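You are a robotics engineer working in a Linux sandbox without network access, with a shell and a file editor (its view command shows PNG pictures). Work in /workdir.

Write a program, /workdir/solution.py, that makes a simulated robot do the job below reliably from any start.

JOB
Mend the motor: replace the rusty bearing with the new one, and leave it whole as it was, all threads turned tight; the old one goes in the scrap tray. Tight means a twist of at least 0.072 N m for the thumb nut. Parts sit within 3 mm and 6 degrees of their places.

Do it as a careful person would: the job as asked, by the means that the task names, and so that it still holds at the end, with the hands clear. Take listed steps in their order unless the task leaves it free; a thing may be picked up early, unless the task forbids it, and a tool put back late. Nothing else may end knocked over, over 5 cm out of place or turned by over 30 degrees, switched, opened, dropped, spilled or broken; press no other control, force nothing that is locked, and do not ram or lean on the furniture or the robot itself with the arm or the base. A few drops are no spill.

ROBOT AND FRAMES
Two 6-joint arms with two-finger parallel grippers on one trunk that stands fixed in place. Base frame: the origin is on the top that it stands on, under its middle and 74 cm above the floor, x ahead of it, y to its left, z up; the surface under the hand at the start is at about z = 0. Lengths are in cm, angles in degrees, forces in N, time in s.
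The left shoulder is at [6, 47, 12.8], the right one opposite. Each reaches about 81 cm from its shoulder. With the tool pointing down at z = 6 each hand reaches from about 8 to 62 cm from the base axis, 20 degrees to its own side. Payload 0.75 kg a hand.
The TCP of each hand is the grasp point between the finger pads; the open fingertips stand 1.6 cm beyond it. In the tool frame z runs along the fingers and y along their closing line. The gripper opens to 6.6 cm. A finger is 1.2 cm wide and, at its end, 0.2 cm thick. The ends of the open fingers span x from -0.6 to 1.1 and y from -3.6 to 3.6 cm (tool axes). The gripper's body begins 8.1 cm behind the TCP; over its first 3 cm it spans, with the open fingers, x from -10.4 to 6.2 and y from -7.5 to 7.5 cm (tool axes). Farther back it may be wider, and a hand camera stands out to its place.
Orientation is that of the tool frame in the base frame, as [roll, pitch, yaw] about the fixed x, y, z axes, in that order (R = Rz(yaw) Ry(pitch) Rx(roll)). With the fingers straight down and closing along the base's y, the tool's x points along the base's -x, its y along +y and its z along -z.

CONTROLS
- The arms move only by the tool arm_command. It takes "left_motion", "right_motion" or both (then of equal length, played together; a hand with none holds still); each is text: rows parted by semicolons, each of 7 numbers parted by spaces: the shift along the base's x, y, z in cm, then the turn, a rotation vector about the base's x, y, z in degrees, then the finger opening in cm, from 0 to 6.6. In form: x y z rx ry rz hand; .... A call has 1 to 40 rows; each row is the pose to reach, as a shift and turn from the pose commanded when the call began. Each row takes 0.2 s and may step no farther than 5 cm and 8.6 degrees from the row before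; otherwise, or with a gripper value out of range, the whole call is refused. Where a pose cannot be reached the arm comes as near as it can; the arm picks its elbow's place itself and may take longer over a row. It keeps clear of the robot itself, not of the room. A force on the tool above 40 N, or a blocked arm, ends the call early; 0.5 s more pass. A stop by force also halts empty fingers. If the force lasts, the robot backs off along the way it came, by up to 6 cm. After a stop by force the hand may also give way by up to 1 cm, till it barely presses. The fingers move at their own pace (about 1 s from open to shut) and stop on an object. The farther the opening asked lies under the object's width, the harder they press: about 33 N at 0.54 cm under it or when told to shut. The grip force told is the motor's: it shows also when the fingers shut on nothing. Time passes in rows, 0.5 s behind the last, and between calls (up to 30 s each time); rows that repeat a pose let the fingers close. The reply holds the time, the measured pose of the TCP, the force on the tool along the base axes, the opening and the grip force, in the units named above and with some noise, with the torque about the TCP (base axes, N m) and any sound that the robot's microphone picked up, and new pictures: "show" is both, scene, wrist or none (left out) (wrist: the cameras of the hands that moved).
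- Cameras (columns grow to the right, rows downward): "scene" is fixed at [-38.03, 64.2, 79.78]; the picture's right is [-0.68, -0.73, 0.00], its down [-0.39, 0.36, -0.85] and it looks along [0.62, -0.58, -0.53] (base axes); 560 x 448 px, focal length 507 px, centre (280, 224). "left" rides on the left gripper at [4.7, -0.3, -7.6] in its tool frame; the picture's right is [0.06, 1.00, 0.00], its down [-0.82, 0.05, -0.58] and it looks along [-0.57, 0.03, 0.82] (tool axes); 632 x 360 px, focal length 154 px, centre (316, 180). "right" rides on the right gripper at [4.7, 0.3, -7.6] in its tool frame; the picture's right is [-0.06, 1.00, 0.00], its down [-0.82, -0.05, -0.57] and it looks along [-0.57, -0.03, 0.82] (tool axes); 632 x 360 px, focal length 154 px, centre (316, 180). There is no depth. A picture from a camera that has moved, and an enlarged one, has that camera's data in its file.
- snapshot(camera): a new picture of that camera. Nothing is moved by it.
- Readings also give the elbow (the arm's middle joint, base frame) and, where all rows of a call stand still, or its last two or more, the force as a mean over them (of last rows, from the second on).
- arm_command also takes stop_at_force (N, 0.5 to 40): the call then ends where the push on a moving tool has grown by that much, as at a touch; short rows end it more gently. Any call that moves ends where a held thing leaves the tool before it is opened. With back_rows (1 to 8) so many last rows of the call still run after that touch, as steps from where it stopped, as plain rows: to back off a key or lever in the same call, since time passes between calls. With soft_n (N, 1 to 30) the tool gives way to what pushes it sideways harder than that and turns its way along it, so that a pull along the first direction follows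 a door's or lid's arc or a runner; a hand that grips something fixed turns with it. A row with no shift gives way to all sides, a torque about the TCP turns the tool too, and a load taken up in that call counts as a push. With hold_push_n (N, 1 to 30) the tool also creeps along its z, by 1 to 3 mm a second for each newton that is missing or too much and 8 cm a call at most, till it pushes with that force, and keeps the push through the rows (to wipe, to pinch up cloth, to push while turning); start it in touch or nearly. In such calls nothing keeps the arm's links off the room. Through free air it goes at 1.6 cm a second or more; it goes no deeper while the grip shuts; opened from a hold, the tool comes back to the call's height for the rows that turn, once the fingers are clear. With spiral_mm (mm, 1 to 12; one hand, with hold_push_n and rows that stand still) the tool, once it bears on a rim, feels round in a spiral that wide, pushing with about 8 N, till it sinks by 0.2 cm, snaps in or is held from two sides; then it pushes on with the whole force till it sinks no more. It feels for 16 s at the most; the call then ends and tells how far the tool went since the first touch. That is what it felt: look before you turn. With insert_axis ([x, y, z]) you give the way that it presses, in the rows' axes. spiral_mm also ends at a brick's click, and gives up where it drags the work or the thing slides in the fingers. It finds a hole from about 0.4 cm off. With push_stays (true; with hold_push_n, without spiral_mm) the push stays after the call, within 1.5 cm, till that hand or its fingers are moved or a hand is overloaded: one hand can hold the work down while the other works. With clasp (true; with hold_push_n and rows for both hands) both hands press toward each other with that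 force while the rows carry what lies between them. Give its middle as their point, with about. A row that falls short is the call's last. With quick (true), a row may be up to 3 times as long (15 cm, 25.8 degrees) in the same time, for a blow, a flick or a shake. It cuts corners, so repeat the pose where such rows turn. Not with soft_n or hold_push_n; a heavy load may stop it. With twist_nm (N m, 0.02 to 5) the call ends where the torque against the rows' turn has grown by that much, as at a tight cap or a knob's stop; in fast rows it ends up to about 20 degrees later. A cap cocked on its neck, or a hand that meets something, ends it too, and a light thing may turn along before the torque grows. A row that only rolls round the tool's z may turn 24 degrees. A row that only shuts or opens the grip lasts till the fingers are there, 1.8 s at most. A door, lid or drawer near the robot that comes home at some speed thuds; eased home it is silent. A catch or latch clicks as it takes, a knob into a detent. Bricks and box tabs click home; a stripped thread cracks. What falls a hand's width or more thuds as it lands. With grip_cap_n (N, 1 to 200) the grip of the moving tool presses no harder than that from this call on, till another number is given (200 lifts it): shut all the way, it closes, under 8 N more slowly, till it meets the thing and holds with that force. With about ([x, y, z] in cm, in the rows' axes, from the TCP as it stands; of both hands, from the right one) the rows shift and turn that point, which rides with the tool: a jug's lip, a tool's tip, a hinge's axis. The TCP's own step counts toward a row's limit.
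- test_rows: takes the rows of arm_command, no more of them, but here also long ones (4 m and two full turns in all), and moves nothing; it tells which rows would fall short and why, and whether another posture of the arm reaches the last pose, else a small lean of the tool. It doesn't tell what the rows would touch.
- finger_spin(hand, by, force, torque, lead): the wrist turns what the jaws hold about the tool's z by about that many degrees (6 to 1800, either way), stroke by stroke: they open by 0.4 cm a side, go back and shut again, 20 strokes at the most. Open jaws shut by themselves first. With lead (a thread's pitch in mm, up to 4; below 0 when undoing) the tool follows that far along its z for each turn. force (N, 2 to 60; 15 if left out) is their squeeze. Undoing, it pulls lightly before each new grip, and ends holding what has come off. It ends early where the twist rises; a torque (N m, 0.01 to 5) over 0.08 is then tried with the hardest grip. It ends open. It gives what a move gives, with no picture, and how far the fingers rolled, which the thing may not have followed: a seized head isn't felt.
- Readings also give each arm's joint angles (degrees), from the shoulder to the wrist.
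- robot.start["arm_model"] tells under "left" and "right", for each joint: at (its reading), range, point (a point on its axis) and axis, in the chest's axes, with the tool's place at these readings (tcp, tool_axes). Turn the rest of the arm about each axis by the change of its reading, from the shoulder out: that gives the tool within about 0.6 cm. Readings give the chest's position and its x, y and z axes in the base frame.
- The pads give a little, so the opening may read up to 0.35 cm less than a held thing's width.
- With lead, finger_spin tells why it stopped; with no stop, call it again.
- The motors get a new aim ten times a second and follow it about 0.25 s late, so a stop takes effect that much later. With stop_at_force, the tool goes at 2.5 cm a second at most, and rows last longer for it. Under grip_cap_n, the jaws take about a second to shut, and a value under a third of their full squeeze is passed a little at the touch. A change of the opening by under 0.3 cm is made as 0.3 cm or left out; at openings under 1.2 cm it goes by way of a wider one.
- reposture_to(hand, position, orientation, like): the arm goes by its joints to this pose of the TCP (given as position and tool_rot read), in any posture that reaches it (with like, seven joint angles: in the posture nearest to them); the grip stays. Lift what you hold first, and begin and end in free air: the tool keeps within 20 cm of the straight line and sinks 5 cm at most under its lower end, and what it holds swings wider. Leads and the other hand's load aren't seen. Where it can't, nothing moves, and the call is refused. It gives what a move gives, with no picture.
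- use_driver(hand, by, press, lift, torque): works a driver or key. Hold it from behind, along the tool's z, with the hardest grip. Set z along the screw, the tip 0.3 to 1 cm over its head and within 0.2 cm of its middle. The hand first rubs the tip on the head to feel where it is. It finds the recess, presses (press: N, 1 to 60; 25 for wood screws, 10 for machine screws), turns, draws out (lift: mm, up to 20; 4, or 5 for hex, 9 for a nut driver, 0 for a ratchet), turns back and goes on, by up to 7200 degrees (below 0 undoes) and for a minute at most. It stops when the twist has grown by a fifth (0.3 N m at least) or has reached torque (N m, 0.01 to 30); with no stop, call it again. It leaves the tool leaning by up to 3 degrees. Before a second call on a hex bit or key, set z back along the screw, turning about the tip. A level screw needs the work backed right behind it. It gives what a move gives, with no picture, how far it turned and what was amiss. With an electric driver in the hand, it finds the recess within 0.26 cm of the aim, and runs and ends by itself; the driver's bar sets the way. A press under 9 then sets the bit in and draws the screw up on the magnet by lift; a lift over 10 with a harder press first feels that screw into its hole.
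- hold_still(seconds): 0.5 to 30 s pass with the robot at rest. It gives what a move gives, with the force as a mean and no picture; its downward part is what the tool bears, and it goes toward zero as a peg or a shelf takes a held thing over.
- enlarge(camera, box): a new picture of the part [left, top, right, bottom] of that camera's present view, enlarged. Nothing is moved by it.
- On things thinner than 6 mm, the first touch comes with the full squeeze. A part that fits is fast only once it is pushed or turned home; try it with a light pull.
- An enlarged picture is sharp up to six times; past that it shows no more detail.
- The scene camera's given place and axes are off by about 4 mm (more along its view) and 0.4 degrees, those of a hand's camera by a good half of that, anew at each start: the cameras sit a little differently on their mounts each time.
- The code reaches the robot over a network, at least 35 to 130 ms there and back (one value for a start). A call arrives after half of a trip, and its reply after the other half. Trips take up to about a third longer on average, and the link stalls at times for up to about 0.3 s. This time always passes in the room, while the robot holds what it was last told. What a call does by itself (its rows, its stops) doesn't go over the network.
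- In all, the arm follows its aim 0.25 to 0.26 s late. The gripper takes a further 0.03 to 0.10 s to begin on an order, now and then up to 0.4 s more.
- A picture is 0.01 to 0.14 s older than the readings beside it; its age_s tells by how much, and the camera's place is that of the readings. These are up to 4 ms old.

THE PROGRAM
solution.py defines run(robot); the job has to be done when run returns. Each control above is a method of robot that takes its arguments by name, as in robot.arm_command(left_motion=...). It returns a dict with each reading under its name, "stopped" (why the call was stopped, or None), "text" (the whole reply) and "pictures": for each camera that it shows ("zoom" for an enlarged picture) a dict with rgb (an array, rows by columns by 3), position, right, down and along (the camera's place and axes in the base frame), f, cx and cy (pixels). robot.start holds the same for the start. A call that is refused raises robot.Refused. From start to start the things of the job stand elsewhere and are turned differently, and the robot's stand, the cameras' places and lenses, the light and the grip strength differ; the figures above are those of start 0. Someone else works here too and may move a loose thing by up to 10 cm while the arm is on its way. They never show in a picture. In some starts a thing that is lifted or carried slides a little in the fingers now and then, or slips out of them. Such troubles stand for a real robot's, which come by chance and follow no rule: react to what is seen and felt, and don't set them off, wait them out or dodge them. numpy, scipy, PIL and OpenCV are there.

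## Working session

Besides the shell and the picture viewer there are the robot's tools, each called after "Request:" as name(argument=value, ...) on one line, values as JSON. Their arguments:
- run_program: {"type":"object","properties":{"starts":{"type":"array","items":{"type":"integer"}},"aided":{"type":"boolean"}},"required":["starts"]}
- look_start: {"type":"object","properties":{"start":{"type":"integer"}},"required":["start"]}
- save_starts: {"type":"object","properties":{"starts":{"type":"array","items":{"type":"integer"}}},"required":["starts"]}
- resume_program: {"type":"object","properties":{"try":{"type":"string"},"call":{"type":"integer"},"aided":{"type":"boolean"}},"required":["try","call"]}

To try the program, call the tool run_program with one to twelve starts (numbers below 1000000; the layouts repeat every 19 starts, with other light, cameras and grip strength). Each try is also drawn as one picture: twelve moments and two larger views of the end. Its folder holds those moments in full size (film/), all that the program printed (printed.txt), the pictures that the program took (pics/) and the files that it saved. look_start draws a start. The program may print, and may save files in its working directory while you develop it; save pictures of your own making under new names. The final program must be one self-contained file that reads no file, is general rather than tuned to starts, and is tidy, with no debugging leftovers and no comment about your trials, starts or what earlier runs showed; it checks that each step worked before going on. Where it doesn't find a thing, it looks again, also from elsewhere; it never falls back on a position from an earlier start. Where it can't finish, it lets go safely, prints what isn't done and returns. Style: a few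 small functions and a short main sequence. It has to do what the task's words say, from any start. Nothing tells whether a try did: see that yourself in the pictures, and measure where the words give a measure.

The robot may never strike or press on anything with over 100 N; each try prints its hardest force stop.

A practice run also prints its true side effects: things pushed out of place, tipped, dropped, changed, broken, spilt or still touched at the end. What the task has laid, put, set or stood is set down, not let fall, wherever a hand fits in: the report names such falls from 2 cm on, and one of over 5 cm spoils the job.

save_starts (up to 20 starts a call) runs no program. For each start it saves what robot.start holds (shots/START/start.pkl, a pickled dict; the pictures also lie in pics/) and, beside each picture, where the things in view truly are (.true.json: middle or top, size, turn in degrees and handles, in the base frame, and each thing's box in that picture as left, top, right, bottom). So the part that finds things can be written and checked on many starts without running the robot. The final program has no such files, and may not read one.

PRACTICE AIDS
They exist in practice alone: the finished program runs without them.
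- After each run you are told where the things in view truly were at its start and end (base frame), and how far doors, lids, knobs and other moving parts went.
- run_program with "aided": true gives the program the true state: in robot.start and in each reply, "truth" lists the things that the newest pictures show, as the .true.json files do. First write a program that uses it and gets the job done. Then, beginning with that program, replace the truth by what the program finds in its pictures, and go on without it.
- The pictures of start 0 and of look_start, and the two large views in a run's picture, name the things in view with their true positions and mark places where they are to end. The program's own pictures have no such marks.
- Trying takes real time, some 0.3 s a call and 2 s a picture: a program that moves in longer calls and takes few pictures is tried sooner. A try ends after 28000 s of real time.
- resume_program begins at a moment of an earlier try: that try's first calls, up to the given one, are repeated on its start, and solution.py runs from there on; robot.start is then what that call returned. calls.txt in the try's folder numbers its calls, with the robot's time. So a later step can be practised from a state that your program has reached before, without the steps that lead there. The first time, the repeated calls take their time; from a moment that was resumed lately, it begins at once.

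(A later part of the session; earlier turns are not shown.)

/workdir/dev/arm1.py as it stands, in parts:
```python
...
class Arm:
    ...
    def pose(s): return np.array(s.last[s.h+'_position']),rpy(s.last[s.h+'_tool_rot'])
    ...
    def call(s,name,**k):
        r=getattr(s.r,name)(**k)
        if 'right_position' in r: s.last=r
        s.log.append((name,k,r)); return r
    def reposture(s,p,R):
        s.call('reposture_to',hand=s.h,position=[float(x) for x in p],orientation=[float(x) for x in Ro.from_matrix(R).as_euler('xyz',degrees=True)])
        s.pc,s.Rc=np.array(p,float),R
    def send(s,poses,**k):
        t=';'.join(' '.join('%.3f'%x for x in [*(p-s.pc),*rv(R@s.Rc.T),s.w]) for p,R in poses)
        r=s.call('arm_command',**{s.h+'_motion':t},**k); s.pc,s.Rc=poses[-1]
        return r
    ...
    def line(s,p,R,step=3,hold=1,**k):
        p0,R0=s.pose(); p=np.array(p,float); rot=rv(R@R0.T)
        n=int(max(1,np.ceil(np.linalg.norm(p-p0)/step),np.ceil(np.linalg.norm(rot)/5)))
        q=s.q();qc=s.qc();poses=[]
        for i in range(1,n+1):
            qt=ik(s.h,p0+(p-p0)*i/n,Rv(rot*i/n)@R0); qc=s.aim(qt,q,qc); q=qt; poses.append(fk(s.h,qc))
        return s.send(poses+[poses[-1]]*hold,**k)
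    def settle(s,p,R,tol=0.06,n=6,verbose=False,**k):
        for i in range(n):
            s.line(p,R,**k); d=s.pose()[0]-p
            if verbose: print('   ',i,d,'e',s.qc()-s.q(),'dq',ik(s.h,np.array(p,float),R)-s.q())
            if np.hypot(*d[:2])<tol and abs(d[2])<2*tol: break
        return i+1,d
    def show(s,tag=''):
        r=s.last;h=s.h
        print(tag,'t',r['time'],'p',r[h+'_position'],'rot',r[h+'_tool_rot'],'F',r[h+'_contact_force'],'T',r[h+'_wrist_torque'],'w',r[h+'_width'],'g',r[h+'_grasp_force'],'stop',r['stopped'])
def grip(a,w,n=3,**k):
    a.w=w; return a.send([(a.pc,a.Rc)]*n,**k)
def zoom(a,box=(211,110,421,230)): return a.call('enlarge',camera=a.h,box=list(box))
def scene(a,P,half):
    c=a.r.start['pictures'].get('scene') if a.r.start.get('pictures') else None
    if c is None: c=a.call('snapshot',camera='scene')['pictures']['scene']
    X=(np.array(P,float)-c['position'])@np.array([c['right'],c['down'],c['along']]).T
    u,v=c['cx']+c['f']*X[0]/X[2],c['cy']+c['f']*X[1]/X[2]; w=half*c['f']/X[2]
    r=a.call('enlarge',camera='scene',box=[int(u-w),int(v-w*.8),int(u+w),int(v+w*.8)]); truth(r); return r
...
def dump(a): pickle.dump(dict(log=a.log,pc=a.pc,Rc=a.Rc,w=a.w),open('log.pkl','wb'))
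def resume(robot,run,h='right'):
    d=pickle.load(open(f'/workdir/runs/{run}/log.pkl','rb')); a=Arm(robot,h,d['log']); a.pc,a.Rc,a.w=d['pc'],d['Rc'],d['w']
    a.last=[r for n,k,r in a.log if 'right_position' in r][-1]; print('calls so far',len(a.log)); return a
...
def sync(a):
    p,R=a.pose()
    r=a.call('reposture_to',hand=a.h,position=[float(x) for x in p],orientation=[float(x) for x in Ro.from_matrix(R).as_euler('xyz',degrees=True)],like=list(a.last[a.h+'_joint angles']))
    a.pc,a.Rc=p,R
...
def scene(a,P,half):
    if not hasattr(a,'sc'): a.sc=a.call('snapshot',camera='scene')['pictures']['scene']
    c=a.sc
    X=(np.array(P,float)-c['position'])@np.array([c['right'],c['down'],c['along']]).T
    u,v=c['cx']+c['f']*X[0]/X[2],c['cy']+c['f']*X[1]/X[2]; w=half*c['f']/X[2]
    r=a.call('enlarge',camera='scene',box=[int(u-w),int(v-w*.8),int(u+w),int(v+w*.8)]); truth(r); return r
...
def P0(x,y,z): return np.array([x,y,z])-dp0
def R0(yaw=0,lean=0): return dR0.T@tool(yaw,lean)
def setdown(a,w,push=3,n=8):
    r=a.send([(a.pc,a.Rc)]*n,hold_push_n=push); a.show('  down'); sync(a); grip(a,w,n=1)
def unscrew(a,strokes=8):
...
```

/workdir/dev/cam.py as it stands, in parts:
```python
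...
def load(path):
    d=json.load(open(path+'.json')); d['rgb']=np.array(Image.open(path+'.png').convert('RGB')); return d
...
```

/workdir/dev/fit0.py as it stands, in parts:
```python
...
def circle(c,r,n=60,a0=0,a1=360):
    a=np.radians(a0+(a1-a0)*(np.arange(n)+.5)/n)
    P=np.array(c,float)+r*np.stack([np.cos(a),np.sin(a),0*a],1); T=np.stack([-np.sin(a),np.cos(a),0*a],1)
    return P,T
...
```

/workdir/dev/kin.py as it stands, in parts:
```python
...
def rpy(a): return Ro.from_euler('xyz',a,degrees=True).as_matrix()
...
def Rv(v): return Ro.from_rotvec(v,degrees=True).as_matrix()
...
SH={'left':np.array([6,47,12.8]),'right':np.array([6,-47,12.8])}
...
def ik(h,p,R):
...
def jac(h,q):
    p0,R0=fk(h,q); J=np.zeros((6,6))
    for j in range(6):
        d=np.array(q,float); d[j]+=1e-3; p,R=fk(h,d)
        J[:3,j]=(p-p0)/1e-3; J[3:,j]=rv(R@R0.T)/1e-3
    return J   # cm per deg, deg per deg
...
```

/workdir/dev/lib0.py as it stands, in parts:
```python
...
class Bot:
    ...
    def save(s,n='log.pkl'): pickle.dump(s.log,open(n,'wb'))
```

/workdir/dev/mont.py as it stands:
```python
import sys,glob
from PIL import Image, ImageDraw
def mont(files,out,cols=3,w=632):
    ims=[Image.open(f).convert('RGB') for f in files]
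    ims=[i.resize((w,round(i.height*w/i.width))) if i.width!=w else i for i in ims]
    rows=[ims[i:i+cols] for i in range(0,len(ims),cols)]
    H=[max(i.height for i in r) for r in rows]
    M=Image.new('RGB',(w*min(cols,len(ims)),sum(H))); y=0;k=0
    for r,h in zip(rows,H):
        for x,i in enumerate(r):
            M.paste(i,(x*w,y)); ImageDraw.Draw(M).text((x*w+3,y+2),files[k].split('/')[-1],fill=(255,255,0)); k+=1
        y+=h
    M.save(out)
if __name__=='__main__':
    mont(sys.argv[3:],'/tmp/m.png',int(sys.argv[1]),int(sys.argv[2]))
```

View /tmp/m.png

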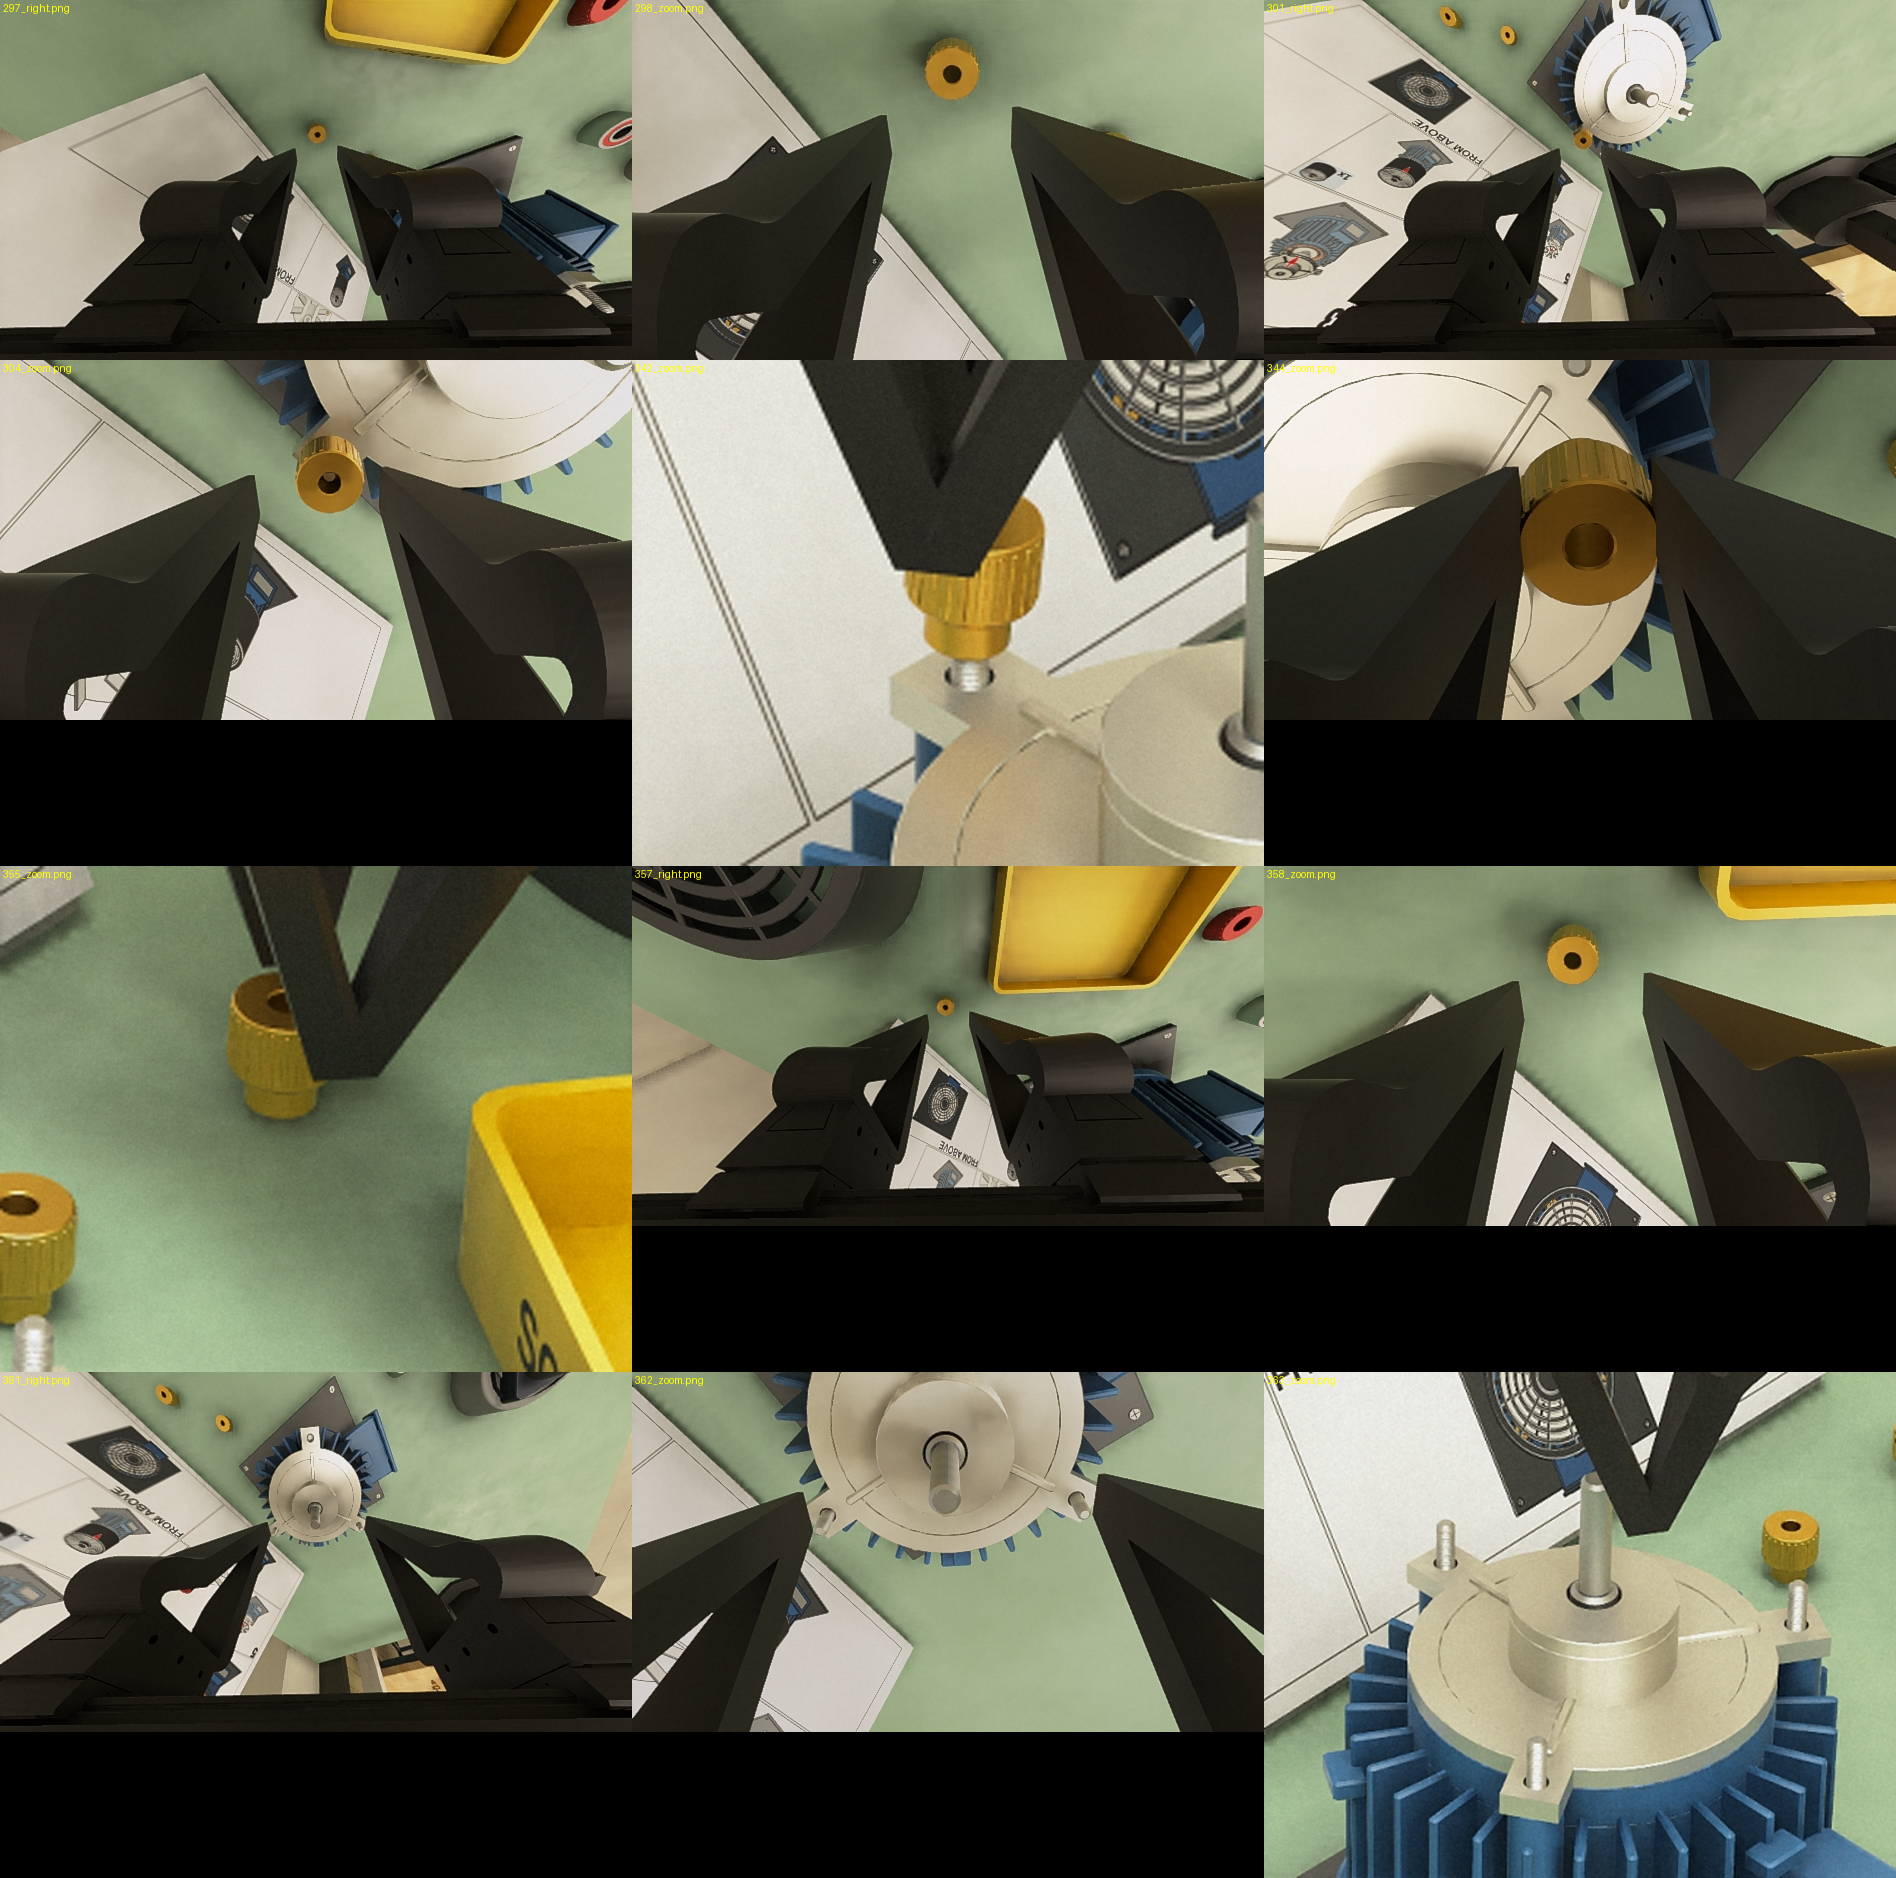

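```bash
cd /workdir; cat >> dev/arm1.py <<'EOF'
def pull(a,n=12,step=.4,rise=1.0):
    z0=a.pose()[0][2]
    for k in range(n):
        a.send([(a.pc+[0,0,step],a.Rc)]); r=a.last; print('   pull',k,np.round(a.pose()[0],2),r[a.h+'_contact_force'],r[a.h+'_width'],r['stopped'])
        if a.pose()[0][2]-z0>rise: break
EOF
cat > solution.py <<'EOF'
import sys,os,time
sys.path.insert(0,'/workdir/dev')
from arm1 import *
def run(robot):
    a=resume(robot,'013_start0')
    R=R0(60); a.w=5.6
    a.settle(P0(25,-1,16),R,n=2,tol=.1); zoom(a); a.settle(P0(25,-1,13.7),R,n=3,tol=.1); a.show(); zoom(a)
    grip(a,0,n=1); a.show('grip'); zoom(a)
    pull(a); scene(a,[25,-1,13],8)
    p,R1=a.pose()
    for dz in (1.5,3.5,7.5):
        a.line(p+[0,0,dz],R1,step=1); a.show(); zoom(a,(180,70,452,225)); scene(a,[25,-1,14],8)
    R=R0(60); x,y=26,-55
    a.line(P0(22,-30,26),R); a.line(P0(x,y+3,26),R);a.line(P0(x,y,20),R); a.settle(P0(x,y,5),R,n=2); a.settle(P0(x,y,3.6),R,n=2); setdown(a,5.6); scene(a,[x,y,1],8)
    a.line(P0(x,y,9),R); a.call('snapshot',camera='right'); a.line(P0(x,y,26),R)
    a.line(P0(25,-1,24),R); a.w=6.6; a.line(P0(25,-1,20),R);  a.call('snapshot',camera='right'); zoom(a,(211,70,421,190)); scene(a,[25,-1,13],7)
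    dump(a)
EOF
```

```text
(no output)
```

Request:
resume_program(try="013_start0", call=317, aided=true)

```text
start 0: the program ran to its end; ended at 412 s after 43 calls; force stops 0; side effects: none; picture: runs/014_start0/film.png
truly, at the start (base frame, cm): new bearing middle [9.5, -6.6, 0.8], turned -85.0 degrees; fan wheel middle [25.0, -1.0, 14.8], turned -90.0 degrees; fan cowl middle [25.0, -1.0, 14.3], turned -90.0 degrees; scrap tray top [22.8, -25.6, 0.4], turned 146.0 degrees; scrap tray middle [22.8, -25.6, 1.4], turned 146.0 degrees; leaflet middle [49.1, -6.4, 13.3], turned -87.0 degrees
truly, at the end (base frame, cm): new bearing middle [9.5, -6.6, 0.8], turned -85.0 degrees; end shield middle [28.2, -56.2, 1.5], turned -91.0 degrees; fan wheel middle [4.3, -27.2, 1.1], turned -91.0 degrees; thumb nut middle [32.1, -25.1, 0.8], turned 105.0 degrees; thumb nut middle [34.5, -19.2, 0.9], turned 141.0 degrees; thumb nut middle [30.9, -13.7, 0.9], turned 146.0 degrees; fan collar middle [14.0, -18.3, 0.6], turned -92.0 degrees; fan cowl middle [34.6, -40.1, 5.1], turned -91.0 degrees; rusty bearing middle [25.0, -1.0, 12.2], turned -90.0 degrees; scrap tray top [22.1, -26.4, 0.4], turned 138.0 degrees; leaflet middle [49.1, -6.4, 13.3], turned -87.0 degrees; scrap tray middle [22.1, -26.4, 1.4], turned 138.0 degrees
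calls so far 317
 t 378.0 p [25.95, -2.11, 13.93] rot [-177.9, -3.1, -116.8] F [4.7, 13.1, 0.8] T [0.25, -0.07, -0.02] w 5.61 g 0.1 stop None
grip t 379.6 p [25.76, -2.11, 13.93] rot [-178.0, -3.3, -116.6] F [5.2, 14.2, 1.4] T [-0.14, 0.18, -0.04] w 4.22 g 33.0 stop None
   pull 0 [25.75 -2.11 13.94] [-0.9, 2.5, -7.1] 4.22 None
   pull 1 [25.78 -2.11 14.32] [-0.7, 3.3, -8.1] 4.22 None
   pull 2 [25.76 -2.11 14.71] [-0.3, 2.3, -7.2] 4.22 None
   pull 3 [25.76 -2.13 15.08] [-0.7, 1.2, -6.6] 4.22 None
    [('new bearing', 9.5, -6.6, 0.8, -85.0, 0), ('end shield', 25.7, -1.1, 13.2, -90.0, 0), ('fan wheel', 4.3, -27.2, 1.1, -91.0, 0), ('thumb nut', 32.1, -25.1, 0.8, 105.0, 90), ('thumb nut', 34.5, -19.2, 0.9, 141.0, 0), ('thumb nut', 30.9, -13.7, 0.9, 146.0, 0), ('fan collar', 14.0, -18.3, 0.6, -92.0, 0), ('fan cowl', 34.6, -40.1, 5.1, -91.0, 0), ('rusty bearing', 25.0, -1.0, 12.2, -90.0, 0)]
 t 384.0 p [25.73, -2.3, 16.33] rot [-177.8, -4.1, -116.4] F [-1.1, -3.5, -5.1] T [0.24, -0.05, -0.03] w 4.22 g 33.0 stop None
    [('end shield', 25.7, -1.2, 14.5, -89.0, 1)]
 t 385.4 p [25.84, -1.98, 18.27] rot [-177.8, -3.7, -116.5] F [-5.2, -13.9, -7.4] T [0.21, -0.18, -0.03] w 4.22 g 33.0 stop None
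    [('end shield', 25.8, -0.9, 16.4, -89.0, 0)]
 t 387.3 p [25.82, -2.1, 22.05] rot [-177.8, -4.3, -116.3] F [-6.2, -14.7, -8.4] T [0.24, -0.1, -0.02] w 4.22 g 32.9 stop None
    [('end shield', 25.8, -1.0, 20.1, -89.0, 1)]
  down t 401.0 p [27.24, -56.07, 3.5] rot [-177.7, -2.9, -116.4] F [-1.0, -0.2, 7.5] T [0.21, 0.46, -0.03] w 4.22 g 32.8 stop None
    [('end shield', 28.2, -56.2, 1.5, -91.0, 0)]
```

```bash
cd /workdir; tail -1 runs/014_start0/calls.txt; f=($(ls runs/014_start0/pics/*.png)); echo ${f[@]##*/}; python3 dev/mont.py 3 520 ${f[2]} ${f[7]} ${f[9]} ${f[10]} ${f[11]} ${f[12]} ${f[@]: -3}
```

```text
360 411.6 s enlarge
365_zoom.png 368_zoom.png 372_zoom.png 374_zoom.png 379_scene.png 380_zoom.png 382_zoom.png 383_zoom.png 385_zoom.png 386_zoom.png 388_zoom.png 389_zoom.png 400_zoom.png 403_right.png 407_right.png 408_zoom.png 409_zoom.png
```

View /tmp/m.png

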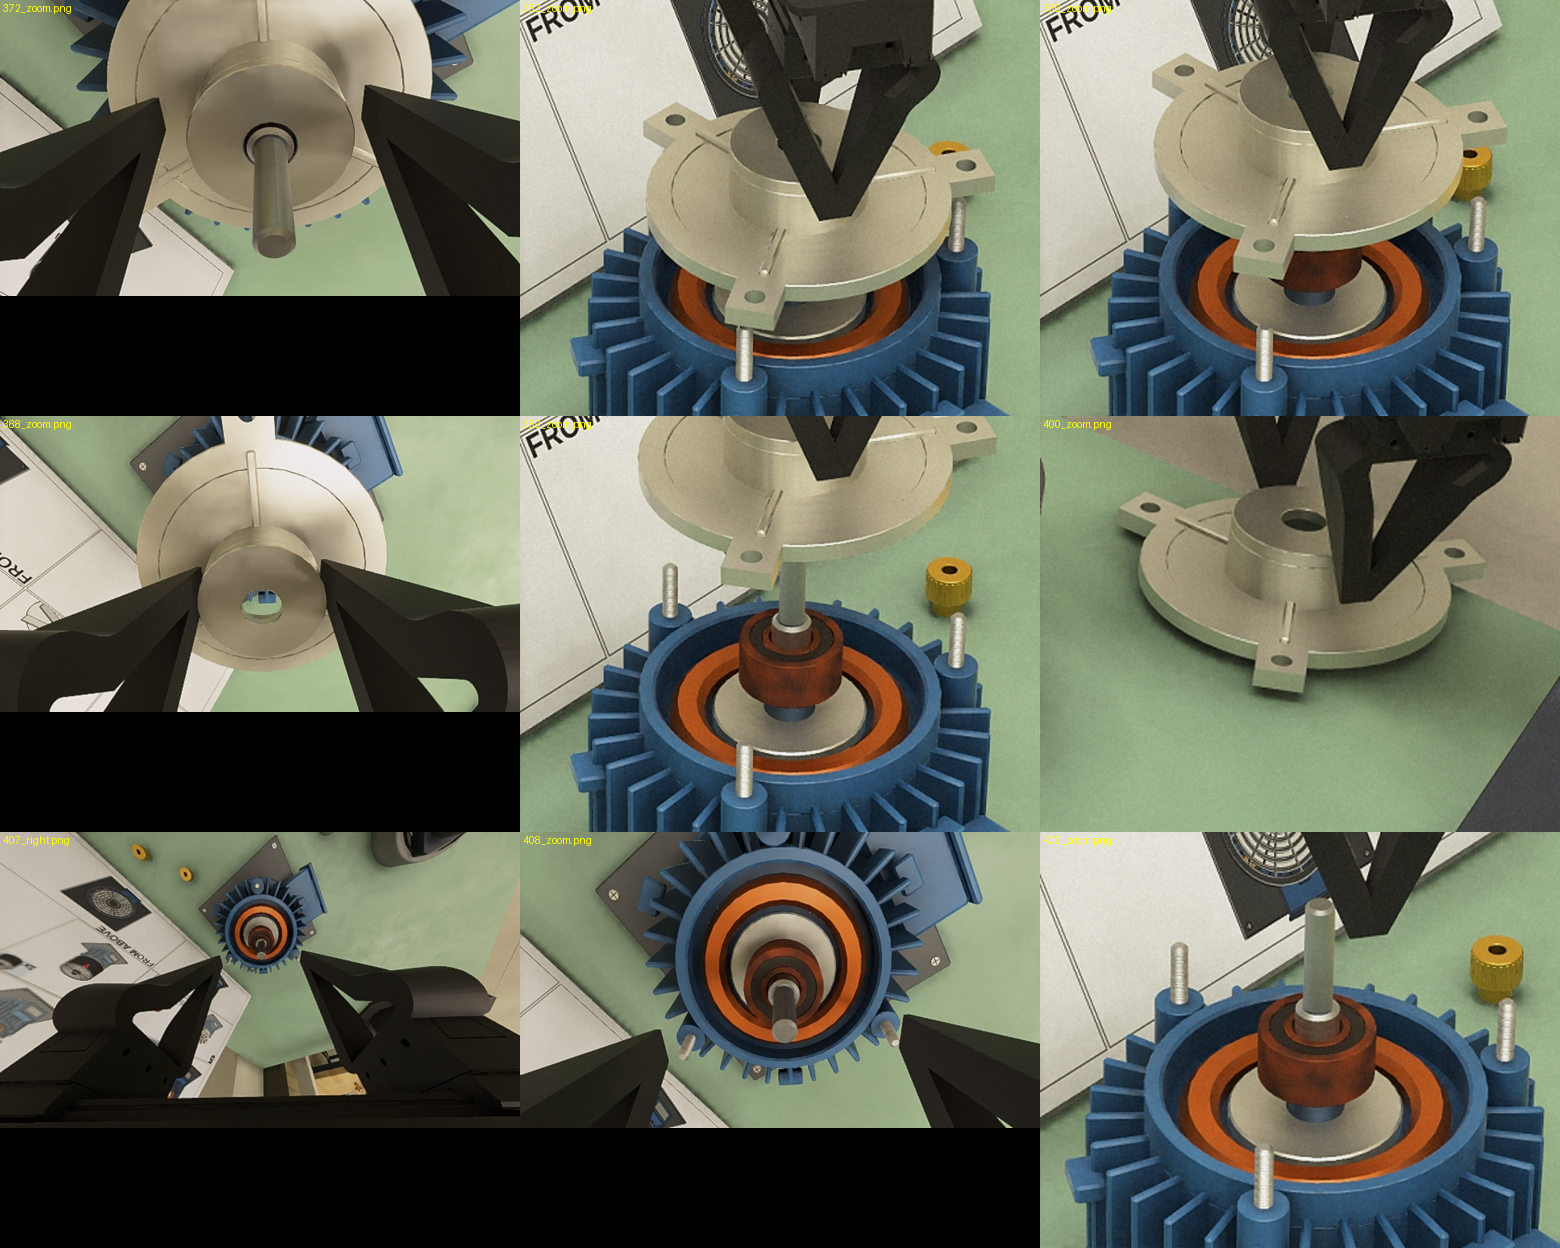

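```bash
cd /workdir; cat > solution.py <<'EOF'
import sys,os,time
sys.path.insert(0,'/workdir/dev')
from arm1 import *
def run(robot):
    a=resume(robot,'014_start0')
    R=R0(60); a.w=4.6
    a.settle(P0(25,-1,16),R,n=2,tol=.1); a.settle(P0(25,-1,13.2),R,n=3,tol=.1); a.show(); zoom(a)
    grip(a,0,n=1); a.show('grip'); zoom(a)
    pull(a); scene(a,[25,-1,13],6)
    p,R1=a.pose()
    a.line(p+[0,0,7],R1,step=1); a.show(); zoom(a)
    x,y=22.1,-26.4
    a.line(P0(x,y,20),R); a.settle(P0(x,y,5),R,n=2); a.settle(P0(x,y,3.0),R,n=2); setdown(a,4.6); scene(a,[x,y,1],8)
    a.line(P0(x,y,12),R); zoom(a,(211,70,421,190))
    x,y=9.5,-6.6; R=R0(20)
    a.line(P0(x+3,y-3,14),R); a.settle(P0(x,y,8),R,n=2); a.call('snapshot',camera='right'); zoom(a,(211,90,421,210)); a.settle(P0(x,y,4),R,n=2); zoom(a); a.settle(P0(x,y,2.0),R,n=2);a.show(); zoom(a)
    grip(a,0,n=1); a.show('grip'); zoom(a)
    a.line(P0(x,y,8),R); a.line(P0(x+4,y-3,22),R); R=R0(60); a.line(P0(25,-1,22),R); a.settle(P0(25,-1,20),R,n=3); a.show(); zoom(a); scene(a,[25,-1,17],5)
    dump(a)
EOF
```

```text
(no output)
```

Request:
resume_program(try="014_start0", call=360, aided=true)

```text
start 0: the program ran to its end; ended at 456 s after 50 calls; force stops 0; side effects: mo bearing is still touched; picture: runs/015_start0/film.png
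truly, at the start (base frame, cm): new bearing middle [9.5, -6.6, 0.8], turned -85.0 degrees; fan wheel middle [25.0, -1.0, 14.8], turned -90.0 degrees; fan cowl middle [25.0, -1.0, 14.3], turned -90.0 degrees; scrap tray top [22.8, -25.6, 0.4], turned 146.0 degrees; scrap tray middle [22.8, -25.6, 1.4], turned 146.0 degrees; leaflet middle [49.1, -6.4, 13.3], turned -87.0 degrees
truly, at the end (base frame, cm): new bearing middle [25.2, -0.9, 19.0], turned -43.0 degrees; end shield middle [28.2, -56.2, 1.5], turned -91.0 degrees; fan wheel middle [4.3, -27.2, 1.1], turned -91.0 degrees; thumb nut middle [32.1, -25.1, 0.8], turned 105.0 degrees; thumb nut middle [34.5, -19.2, 0.9], turned 141.0 degrees; thumb nut middle [30.9, -13.7, 0.9], turned 146.0 degrees; fan collar middle [14.0, -18.3, 0.6], turned -92.0 degrees; fan cowl middle [34.6, -40.1, 5.1], turned -91.0 degrees; rusty bearing middle [22.6, -26.4, 1.2], turned -90.0 degrees; scrap tray top [22.2, -26.4, 0.4], turned 138.0 degrees; leaflet middle [49.1, -6.4, 13.3], turned -87.0 degrees; scrap tray middle [22.2, -26.4, 1.4], turned 138.0 degrees
calls so far 360
 t 414.9 p [25.92, -1.98, 13.3] rot [-177.9, -3.1, -116.9] F [0.3, 1.6, 4.5] T [-0.27, 0.05, 0.02] w 4.6 g 0.1 stop None
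grip t 415.9 p [25.81, -1.93, 13.27] rot [-178.2, -3.0, -117.1] F [-0.8, 1.4, 7.5] T [-0.05, -0.13, -0.04] w 3.07 g 33.1 stop None
   pull 0 [25.81 -1.93 13.27] [-3.4, -4.8, 0.7] 3.07 None
   pull 1 [25.82 -1.93 13.27] [-5.2, -8.0, -8.3] 3.07 None
   pull 2 [25.82 -1.94 13.29] [-4.5, -8.5, -13.4] 3.07 None
   pull 3 [25.82 -1.95 13.3 ] [-4.4, -6.4, -15.6] 3.04 None
   pull 4 [25.82 -1.95 13.32] [-4.9, -6.4, -19.5] 3.07 None
   pull 5 [25.79 -2.03 13.56] [-6.7, -10.9, -21.0] 3.07 None
   pull 6 [25.74 -2.05 13.86] [-6.1, -12.9, -21.3] 3.07 None
   pull 7 [25.74 -2.06 14.21] [-6.8, -13.2, -20.3] 3.04 None
   pull 8 [25.74 -2.07 14.67] [-7.1, -14.2, -21.2] 3.04 None
    [('new bearing', 9.5, -6.6, 0.8, -85.0, 0), ('end shield', 28.2, -56.2, 1.5, -91.0, 0), ('fan wheel', 4.3, -27.2, 1.1, -91.0, 0), ('thumb nut', 32.1, -25.1, 0.8, 105.0, 90), ('thumb nut', 34.5, -19.2, 0.9, 141.0, 0), ('thumb nut', 30.9, -13.7, 0.9, 146.0, 0), ('fan collar', 14.0, -18.3, 0.6, -92.0, 0), ('fan cowl', 34.6, -40.1, 5.1, -91.0, 0), ('rusty bearing', 25.0, -1.0, 13.1, -89.0, 1)]
 t 425.4 p [25.83, -1.91, 21.42] rot [-178.2, -5.7, -117.0] F [-6.4, -14.6, -7.3] T [0.26, -0.04, 0.02] w 3.04 g 32.2 stop None
  down t 435.0 p [23.08, -27.34, 2.68] rot [-177.8, -3.2, -116.7] F [-1.8, -2.5, 8.8] T [-0.26, 0.3, -0.03] w 3.04 g 33.0 stop None
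    [('rusty bearing', 22.6, -26.4, 1.2, -90.0, 0)]
 t 447.6 p [10.42, -7.72, 2.03] rot [-176.3, -1.3, -156.8] F [-0.9, -0.5, -6.2] T [0.23, -0.11, 0.01] w 4.56 g 0.0 stop None
grip t 448.6 p [10.42, -7.66, 2.08] rot [-176.4, -1.3, -156.8] F [-1.2, 3.0, 0.3] T [0.18, -0.05, -0.04] w 3.04 g 32.8 stop None
 t 456.3 p [25.97, -2.05, 20.18] rot [-178.1, -2.6, -117.1] F [2.8, 5.5, -1.8] T [0.13, -0.11, 0.01] w 3.04 g 32.9 stop None
    [('new bearing', 25.2, -0.9, 19.0, -43.0, 1)]
```

```bash
cd /workdir; tail -1 runs/015_start0/calls.txt; cat >> dev/arm1.py <<'EOF'
def lower(a,z,step=.4,fmax=28,n=25):
    for k in range(n):
        a.send([(a.pc-[0,0,step],a.Rc)]); r=a.last; print('   lower',k,np.round(a.pose()[0],2),'e %.2f'%(a.pc[2]-a.pose()[0][2]),r[a.h+'_contact_force'],r[a.h+'_tool_rot'],r['stopped'] or '')
        if a.pose()[0][2]<z or r[a.h+'_contact_force'][2]>fmax: break
EOF
cat > solution.py <<'EOF'
import sys,os,time
sys.path.insert(0,'/workdir/dev')
from arm1 import *
def run(robot):
    a=resume(robot,'015_start0')
    R=R0(60)
    a.line(P0(25,-1,15.8),R,step=.5); a.show(); scene(a,[25,-1,14],5)
    lower(a,12,fmax=30); scene(a,[25,-1,14],5)
    sync(a); a.show('sync'); grip(a,4.6,n=1); a.show('open'); a.line(P0(25,-1,22),R); scene(a,[25,-1,14],5)
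    # shield
    a.w=5.6
    p=np.array([27.24,-56.07,3.5]); a.line(P0(22,-30,26),R); a.line(p+[0,0,20],R); a.settle(p+[0,0,4],R,n=2); a.settle(p,R,n=3); a.show(); zoom(a); grip(a,0,n=1); a.show('grip'); zoom(a)
    a.line(p+[0,0,22],R); a.line(P0(22,-30,26),R); a.line(P0(25,-1,24),R); a.settle(np.array([25.76,-2.11,21.5]),R,n=3); a.show(); scene(a,[25,-1,16],8)
    dump(a)
EOF
```

```text
410 456.4 s enlarge
```

Request:
resume_program(try="015_start0", call=410, aided=true)

```text
start 0: the program ran to its end; ended at 500 s after 43 calls; force stops 0; side effects: none; picture: runs/016_start0/film.png
truly, at the start (base frame, cm): new bearing middle [9.5, -6.6, 0.8], turned -85.0 degrees; fan wheel middle [25.0, -1.0, 14.8], turned -90.0 degrees; fan cowl middle [25.0, -1.0, 14.3], turned -90.0 degrees; scrap tray top [22.8, -25.6, 0.4], turned 146.0 degrees; scrap tray middle [22.8, -25.6, 1.4], turned 146.0 degrees; leaflet middle [49.1, -6.4, 13.3], turned -87.0 degrees
truly, at the end (base frame, cm): new bearing middle [25.0, -1.0, 13.2], turned -43.0 degrees; end shield middle [28.1, -52.5, 1.5], turned -93.0 degrees; fan wheel middle [4.3, -27.2, 1.1], turned -91.0 degrees; thumb nut middle [32.1, -25.1, 0.8], turned 105.0 degrees; thumb nut middle [34.5, -19.2, 0.9], turned 141.0 degrees; thumb nut middle [30.9, -13.7, 0.9], turned 146.0 degrees; fan collar middle [14.0, -18.3, 0.6], turned -92.0 degrees; fan cowl middle [34.6, -40.1, 5.1], turned -91.0 degrees; rusty bearing middle [22.6, -26.4, 1.2], turned -90.0 degrees; scrap tray top [22.2, -26.4, 0.4], turned 138.0 degrees; leaflet middle [49.1, -6.4, 13.3], turned -87.0 degrees; scrap tray middle [22.2, -26.4, 1.4], turned 138.0 degrees
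1, -91.0, 0), ('thumb nut', 32.1, -25.1, 0.8, 105.0, 90), ('thumb nut', 34.5, -19.2, 0.9, 141.0, 0), ('thumb nut', 30.9, -13.7, 0.9, 146.0, 0), ('fan collar', 14.0, -18.3, 0.6, -92.0, 0), ('fan cowl', 34.6, -40.1, 5.1, -91.0, 0), ('rusty bearing', 22.6, -26.4, 1.2, -90.0, 0)]
   lower 0 [25.86 -2.03 15.89] e 1.07 [2.3, 6.7, 2.7] [-178.2, -2.6, -116.7] 
   lower 1 [25.84 -2.03 15.66] e 0.90 [2.0, 8.5, 11.0] [-178.2, -2.5, -116.7] 
   lower 2 [25.74 -2.13 15.52] e 0.64 [1.6, 7.0, 11.8] [-178.3, -2.3, -116.6] 
   lower 3 [25.73 -2.14 15.5 ] e 0.26 [1.4, 5.5, 14.5] [-178.4, -1.9, -116.6] 
   lower 4 [25.73 -2.13 15.48] e -0.12 [1.3, 4.4, 16.1] [-178.4, -1.4, -116.6] 
   lower 5 [25.76 -2.08 15.36] e -0.40 [1.2, 4.9, 19.0] [-178.4, -1.0, -116.5] 
   lower 6 [25.77 -2.07 15.31] e -0.75 [1.3, 3.5, 18.5] [-178.4, -0.6, -116.5] 
   lower 7 [25.74 -2.04 14.89] e -0.73 [0.5, 2.3, 19.6] [-178.4, -0.7, -116.5] 
   lower 8 [25.77 -2.04 14.66] e -0.90 [1.0, 3.3, 20.4] [-178.4, -0.4, -116.6] 
   lower 9 [25.78 -2.02 14.39] e -1.03 [0.2, 2.6, 20.9] [-178.5, -0.1, -116.6] 
   lower 10 [25.81 -1.97 14.15] e -1.19 [1.5, 2.6, 20.4] [-178.5, 0.1, -116.6] 
   lower 11 [25.82 -1.95 13.92] e -1.36 [0.5, 3.1, 21.1] [-178.5, 0.3, -116.6] 
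   lower 12 [25.8  -1.93 13.72] e -1.56 [-0.5, 1.4, 21.7] [-178.5, 0.4, -116.6] 
   lower 13 [25.81 -1.91 13.47] e -1.71 [-1.3, 1.0, 22.9] [-178.5, 0.5, -116.5] 
   lower 14 [25.82 -1.85 12.56] e -1.20 [-1.4, 2.7, 15.8] [-178.5, 0.1, -116.6] 
   lower 15 [25.84 -1.8  12.32] e -1.36 [-0.5, 0.0, 18.3] [-178.5, 0.2, -116.5] 
   lower 16 [25.84 -1.79 12.28] e -1.72 [-0.4, 5.2, 26.5] [-178.5, 0.6, -116.7] 
   lower 17 [25.84 -1.8  12.28] e -2.12 [0.2, 2.7, 30.3] [-178.4, 0.8, -116.8] 
    [('new bearing', 25.0, -1.0, 13.2, -42.0, 3)]
sync t 473.7 p [25.86, -1.8, 12.27] rot [-178.4, 0.8, -116.9] F [-0.2, -0.2, 11.6] T [-0.13, -0.15, -0.05] w 2.71 g 33.6 stop None
open t 474.7 p [25.1, -1.37, 12.29] rot [-179.1, 1.1, -116.2] F [-4.0, 3.8, 7.7] T [-0.21, -0.05, 0.01] w 4.51 g 0.1 stop None
    [('new bearing', 25.0, -1.0, 13.2, -43.0, 3)]
 t 487.6 p [27.19, -56.08, 3.5] rot [-178.2, -3.1, -116.1] F [-1.2, -0.1, -5.9] T [-0.13, -0.2, 0.05] w 5.61 g 0.1 stop None
grip t 489.2 p [27.21, -56.03, 3.52] rot [-178.2, -3.1, -115.9] F [2.1, -0.8, 0.3] T [0.0, 0.31, 0.07] w 4.26 g 33.0 stop None
 t 500.3 p [25.76, -2.17, 21.67] rot [-178.0, -3.3, -116.7] F [0.0, 0.4, -5.7] T [0.21, -0.04, 0.04] w 0.0 g 25.8 stop None
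    [('end shield', 28.1, -52.5, 1.5, -93.0, 0)]
```

```bash
cd /workdir; tail -18 runs/016_start0/calls.txt | tr '\n' ';'; python3 - <<'EOF'
import pickle,numpy as np
d=pickle.load(open('runs/016_start0/log.pkl','rb'))
for n,k,r in d['log'][-14:]:
    if 'right_position' in r: print(n,r['time'],r['right_position'],r['right_width'],r['right_grasp_force'],r['stopped'],[l for l in r['text'].splitlines() if not l.startswith(('left_','right_','chest','time'))])
EOF
f=($(ls runs/016_start0/pics/*.png)); echo ${f[@]##*/}; python3 dev/mont.py 3 480 ${f[1]} ${f[2]} ${f[3]} ${f[@]: -3}
```

```text
436 476.3 s enlarge;437 479.1 s arm_command;438 481.6 s arm_command;439 483.6 s arm_command;440 484.6 s arm_command;441 485.7 s arm_command;442 486.7 s arm_command;443 487.6 s arm_command;444 487.7 s enlarge;445 489.2 s arm_command;446 489.3 s enlarge;447 492.1 s arm_command;448 494.6 s arm_command;449 497.4 s arm_command;450 498.4 s arm_command;451 499.3 s arm_command;452 500.3 s arm_command;453 500.3 s enlarge;arm_command 484.6 [27.11, -56.01, 7.49] 5.61 0.1 None ["right joints allow a turn about the tool's z of: [250.0, -90.0]"]
arm_command 485.7 [27.19, -56.25, 3.49] 5.61 0.1 None ["right joints allow a turn about the tool's z of: [250.0, -90.0]"]
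arm_command 486.7 [27.15, -56.11, 3.4] 5.61 0.1 None ["right joints allow a turn about the tool's z of: [250.0, -90.0]"]
arm_command 487.6 [27.19, -56.08, 3.5] 5.61 0.1 None ["right joints allow a turn about the tool's z of: [250.0, -90.0]"]
arm_command 489.2 [27.21, -56.03, 3.52] 4.26 33.0 None ["right joints allow a turn about the tool's z of: [250.0, -90.0]"]
arm_command 492.1 [26.95, -55.96, 25.36] 0.0 25.2 stopped in row 9 (right hand): the held thing left the tool; the commanded pose is now the measured one ["right joints allow a turn about the tool's z of: [260.0, -90.0]", 'heard: thud', 'stopped in row 9 (right hand): the held thing left the tool; the commanded pose is now the measured one']
arm_command 494.6 [22.36, -30.88, 25.8] 0.0 25.5 None ["right joints allow a turn about the tool's z of: [190.0, -150.0]"]
arm_command 497.4 [25.81, -1.62, 23.37] 0.0 25.0 None ["right joints allow a turn about the tool's z of: [170.0, -170.0]"]
arm_command 498.4 [25.61, -2.15, 21.11] 0.0 25.5 None ["right joints allow a turn about the tool's z of: [170.0, -170.0]"]
arm_command 499.3 [25.63, -1.98, 20.94] 0.0 25.3 None ["right joints allow a turn about the tool's z of: [170.0, -170.0]"]
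arm_command 500.3 [25.76, -2.17, 21.67] 0.0 25.8 None ["right joints allow a turn about the tool's z of: [170.0, -170.0]"]
464_zoom.png 467_scene.png 468_zoom.png 487_zoom.png 491_zoom.png 500_zoom.png 502_zoom.png 509_zoom.png
```

View /tmp/m.png

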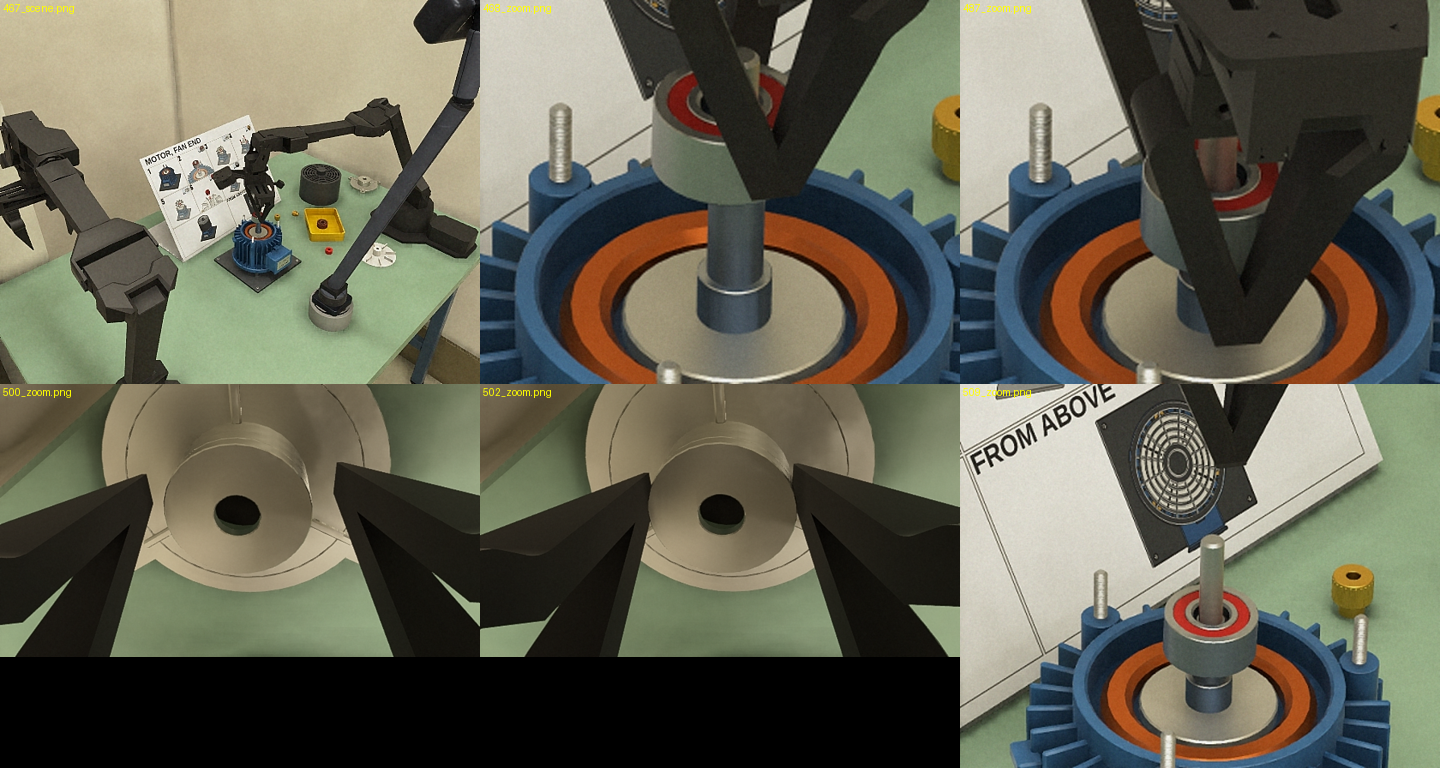

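```bash
cd /workdir
cat > dev/stiff.py <<'EOF'
import pickle,sys
from arm1 import *
d=pickle.load(open('/workdir/runs/016_start0/log.pkl','rb'))
h='right'; pc=None; D=[]
for n,k,r in d['log']:
    if 'right_position' not in r: continue
    p,R=np.array(r['right_position']),rpy(r['right_tool_rot'])
    if n=='reposture_to': pc,Rc=np.array(k['position']),rpy(k['orientation'])
    elif n=='arm_command' and pc is not None and 'right_motion' in k:
        row=np.array(k['right_motion'].split(';')[-1].split(),float); pc=pc+row[:3]; Rc=Rv(row[3:6])@Rc
        if 'hold_push_n' in k or r['stopped']: pc=None
    elif n!='arm_command': pc=None
    if pc is None: continue
    q=ik(h,p,R); qc=ik(h,pc,Rc); e=(qc-q+180)%360-180
    J=jac(h,q); tau=-(J[:3].T@r[h+'_contact_force']*0.01*57.296+J[3:].T@r[h+'_wrist_torque'])
    D.append([*q,*e,*tau,np.hypot(*(p-SH[h])[:2]),p[2],r['time']])
D=np.array(D); print(D.shape); np.save('/tmp/D.npy',D)
for j in range(6):
    q=D[:,:6]; r=D[:,18]
    A=np.c_[D[:,6+j],np.ones(len(D)),r-40]
    w=np.ones(len(D))
    for it in range(10):
        x=np.linalg.lstsq(A*w[:,None],D[:,12+j]*w,rcond=None)[0]; res=D[:,12+j]-A@x; s=np.median(abs(res))*1.5; w=1/np.sqrt(1+(res/s)**2)
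    print(j,np.round(x,4),'res',round(s,3),'e range',np.percentile(D[:,6+j],[1,10,50,90,99]),'tau',np.percentile(D[:,12+j],[1,10,50,90,99]))
import cv2
im=np.full((600,900,3),255,np.uint8)
for j in range(6):
    e=D[:,6+j];t=D[:,12+j]; ex=max(abs(e))*1.05; tx=max(abs(t))*1.05; ox,oy=150+300*(j%3),150+300*(j//3)
    cv2.line(im,(ox-140,oy),(ox+140,oy),(200,200,200));cv2.line(im,(ox,oy-140),(ox,oy+140),(200,200,200))
    cv2.putText(im,f'j{j} e{ex:.1f} t{tx:.1f}',(ox-140,oy-130),0,.5,(0,0,0))
    for a,b,r in zip(e,t,D[:,18]): cv2.circle(im,(int(ox+140*a/ex),int(oy-140*b/tx)),2,(int(255-4.5*r),0,int(4.5*r)),-1)
cv2.imwrite('/tmp/m.png',im)
EOF
cd dev; python3 stiff.py
```

```text
(304, 21)
0 [ 1.07 -0.12 -0.  ] res 0.314 e range [-0.39 -0.27 -0.07  0.17  0.5 ] tau [-1.24 -0.78 -0.16  0.25  0.61]
1 [0.46 0.41 0.01] res 1.694 e range [-2.88 -2.43 -1.34  0.14  1.51] tau [-9.89 -2.32 -0.09  1.96 10.43]
2 [4.44 1.79 0.06] res 1.855 e range [-1.78 -1.11 -0.43  0.24  0.83] tau [-8.34 -3.63  0.59  3.78  6.71]
3 [ 0.58 -0.04 -0.  ] res 0.144 e range [-0.44 -0.27 -0.03  0.14  0.31] tau [-0.55 -0.36 -0.07  0.14  0.28]
4 [-0.84  0.16  0.02] res 1.13 e range [-0.82 -0.43  0.02  0.58  1.27] tau [-2.96 -1.78  0.16  2.31  3.34]
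5 [ 0.02 -0.01 -0.  ] res 0.033 e range [-0.96 -0.47 -0.05  0.47  0.88] tau [-0.08 -0.05 -0.01  0.03  0.08]
```

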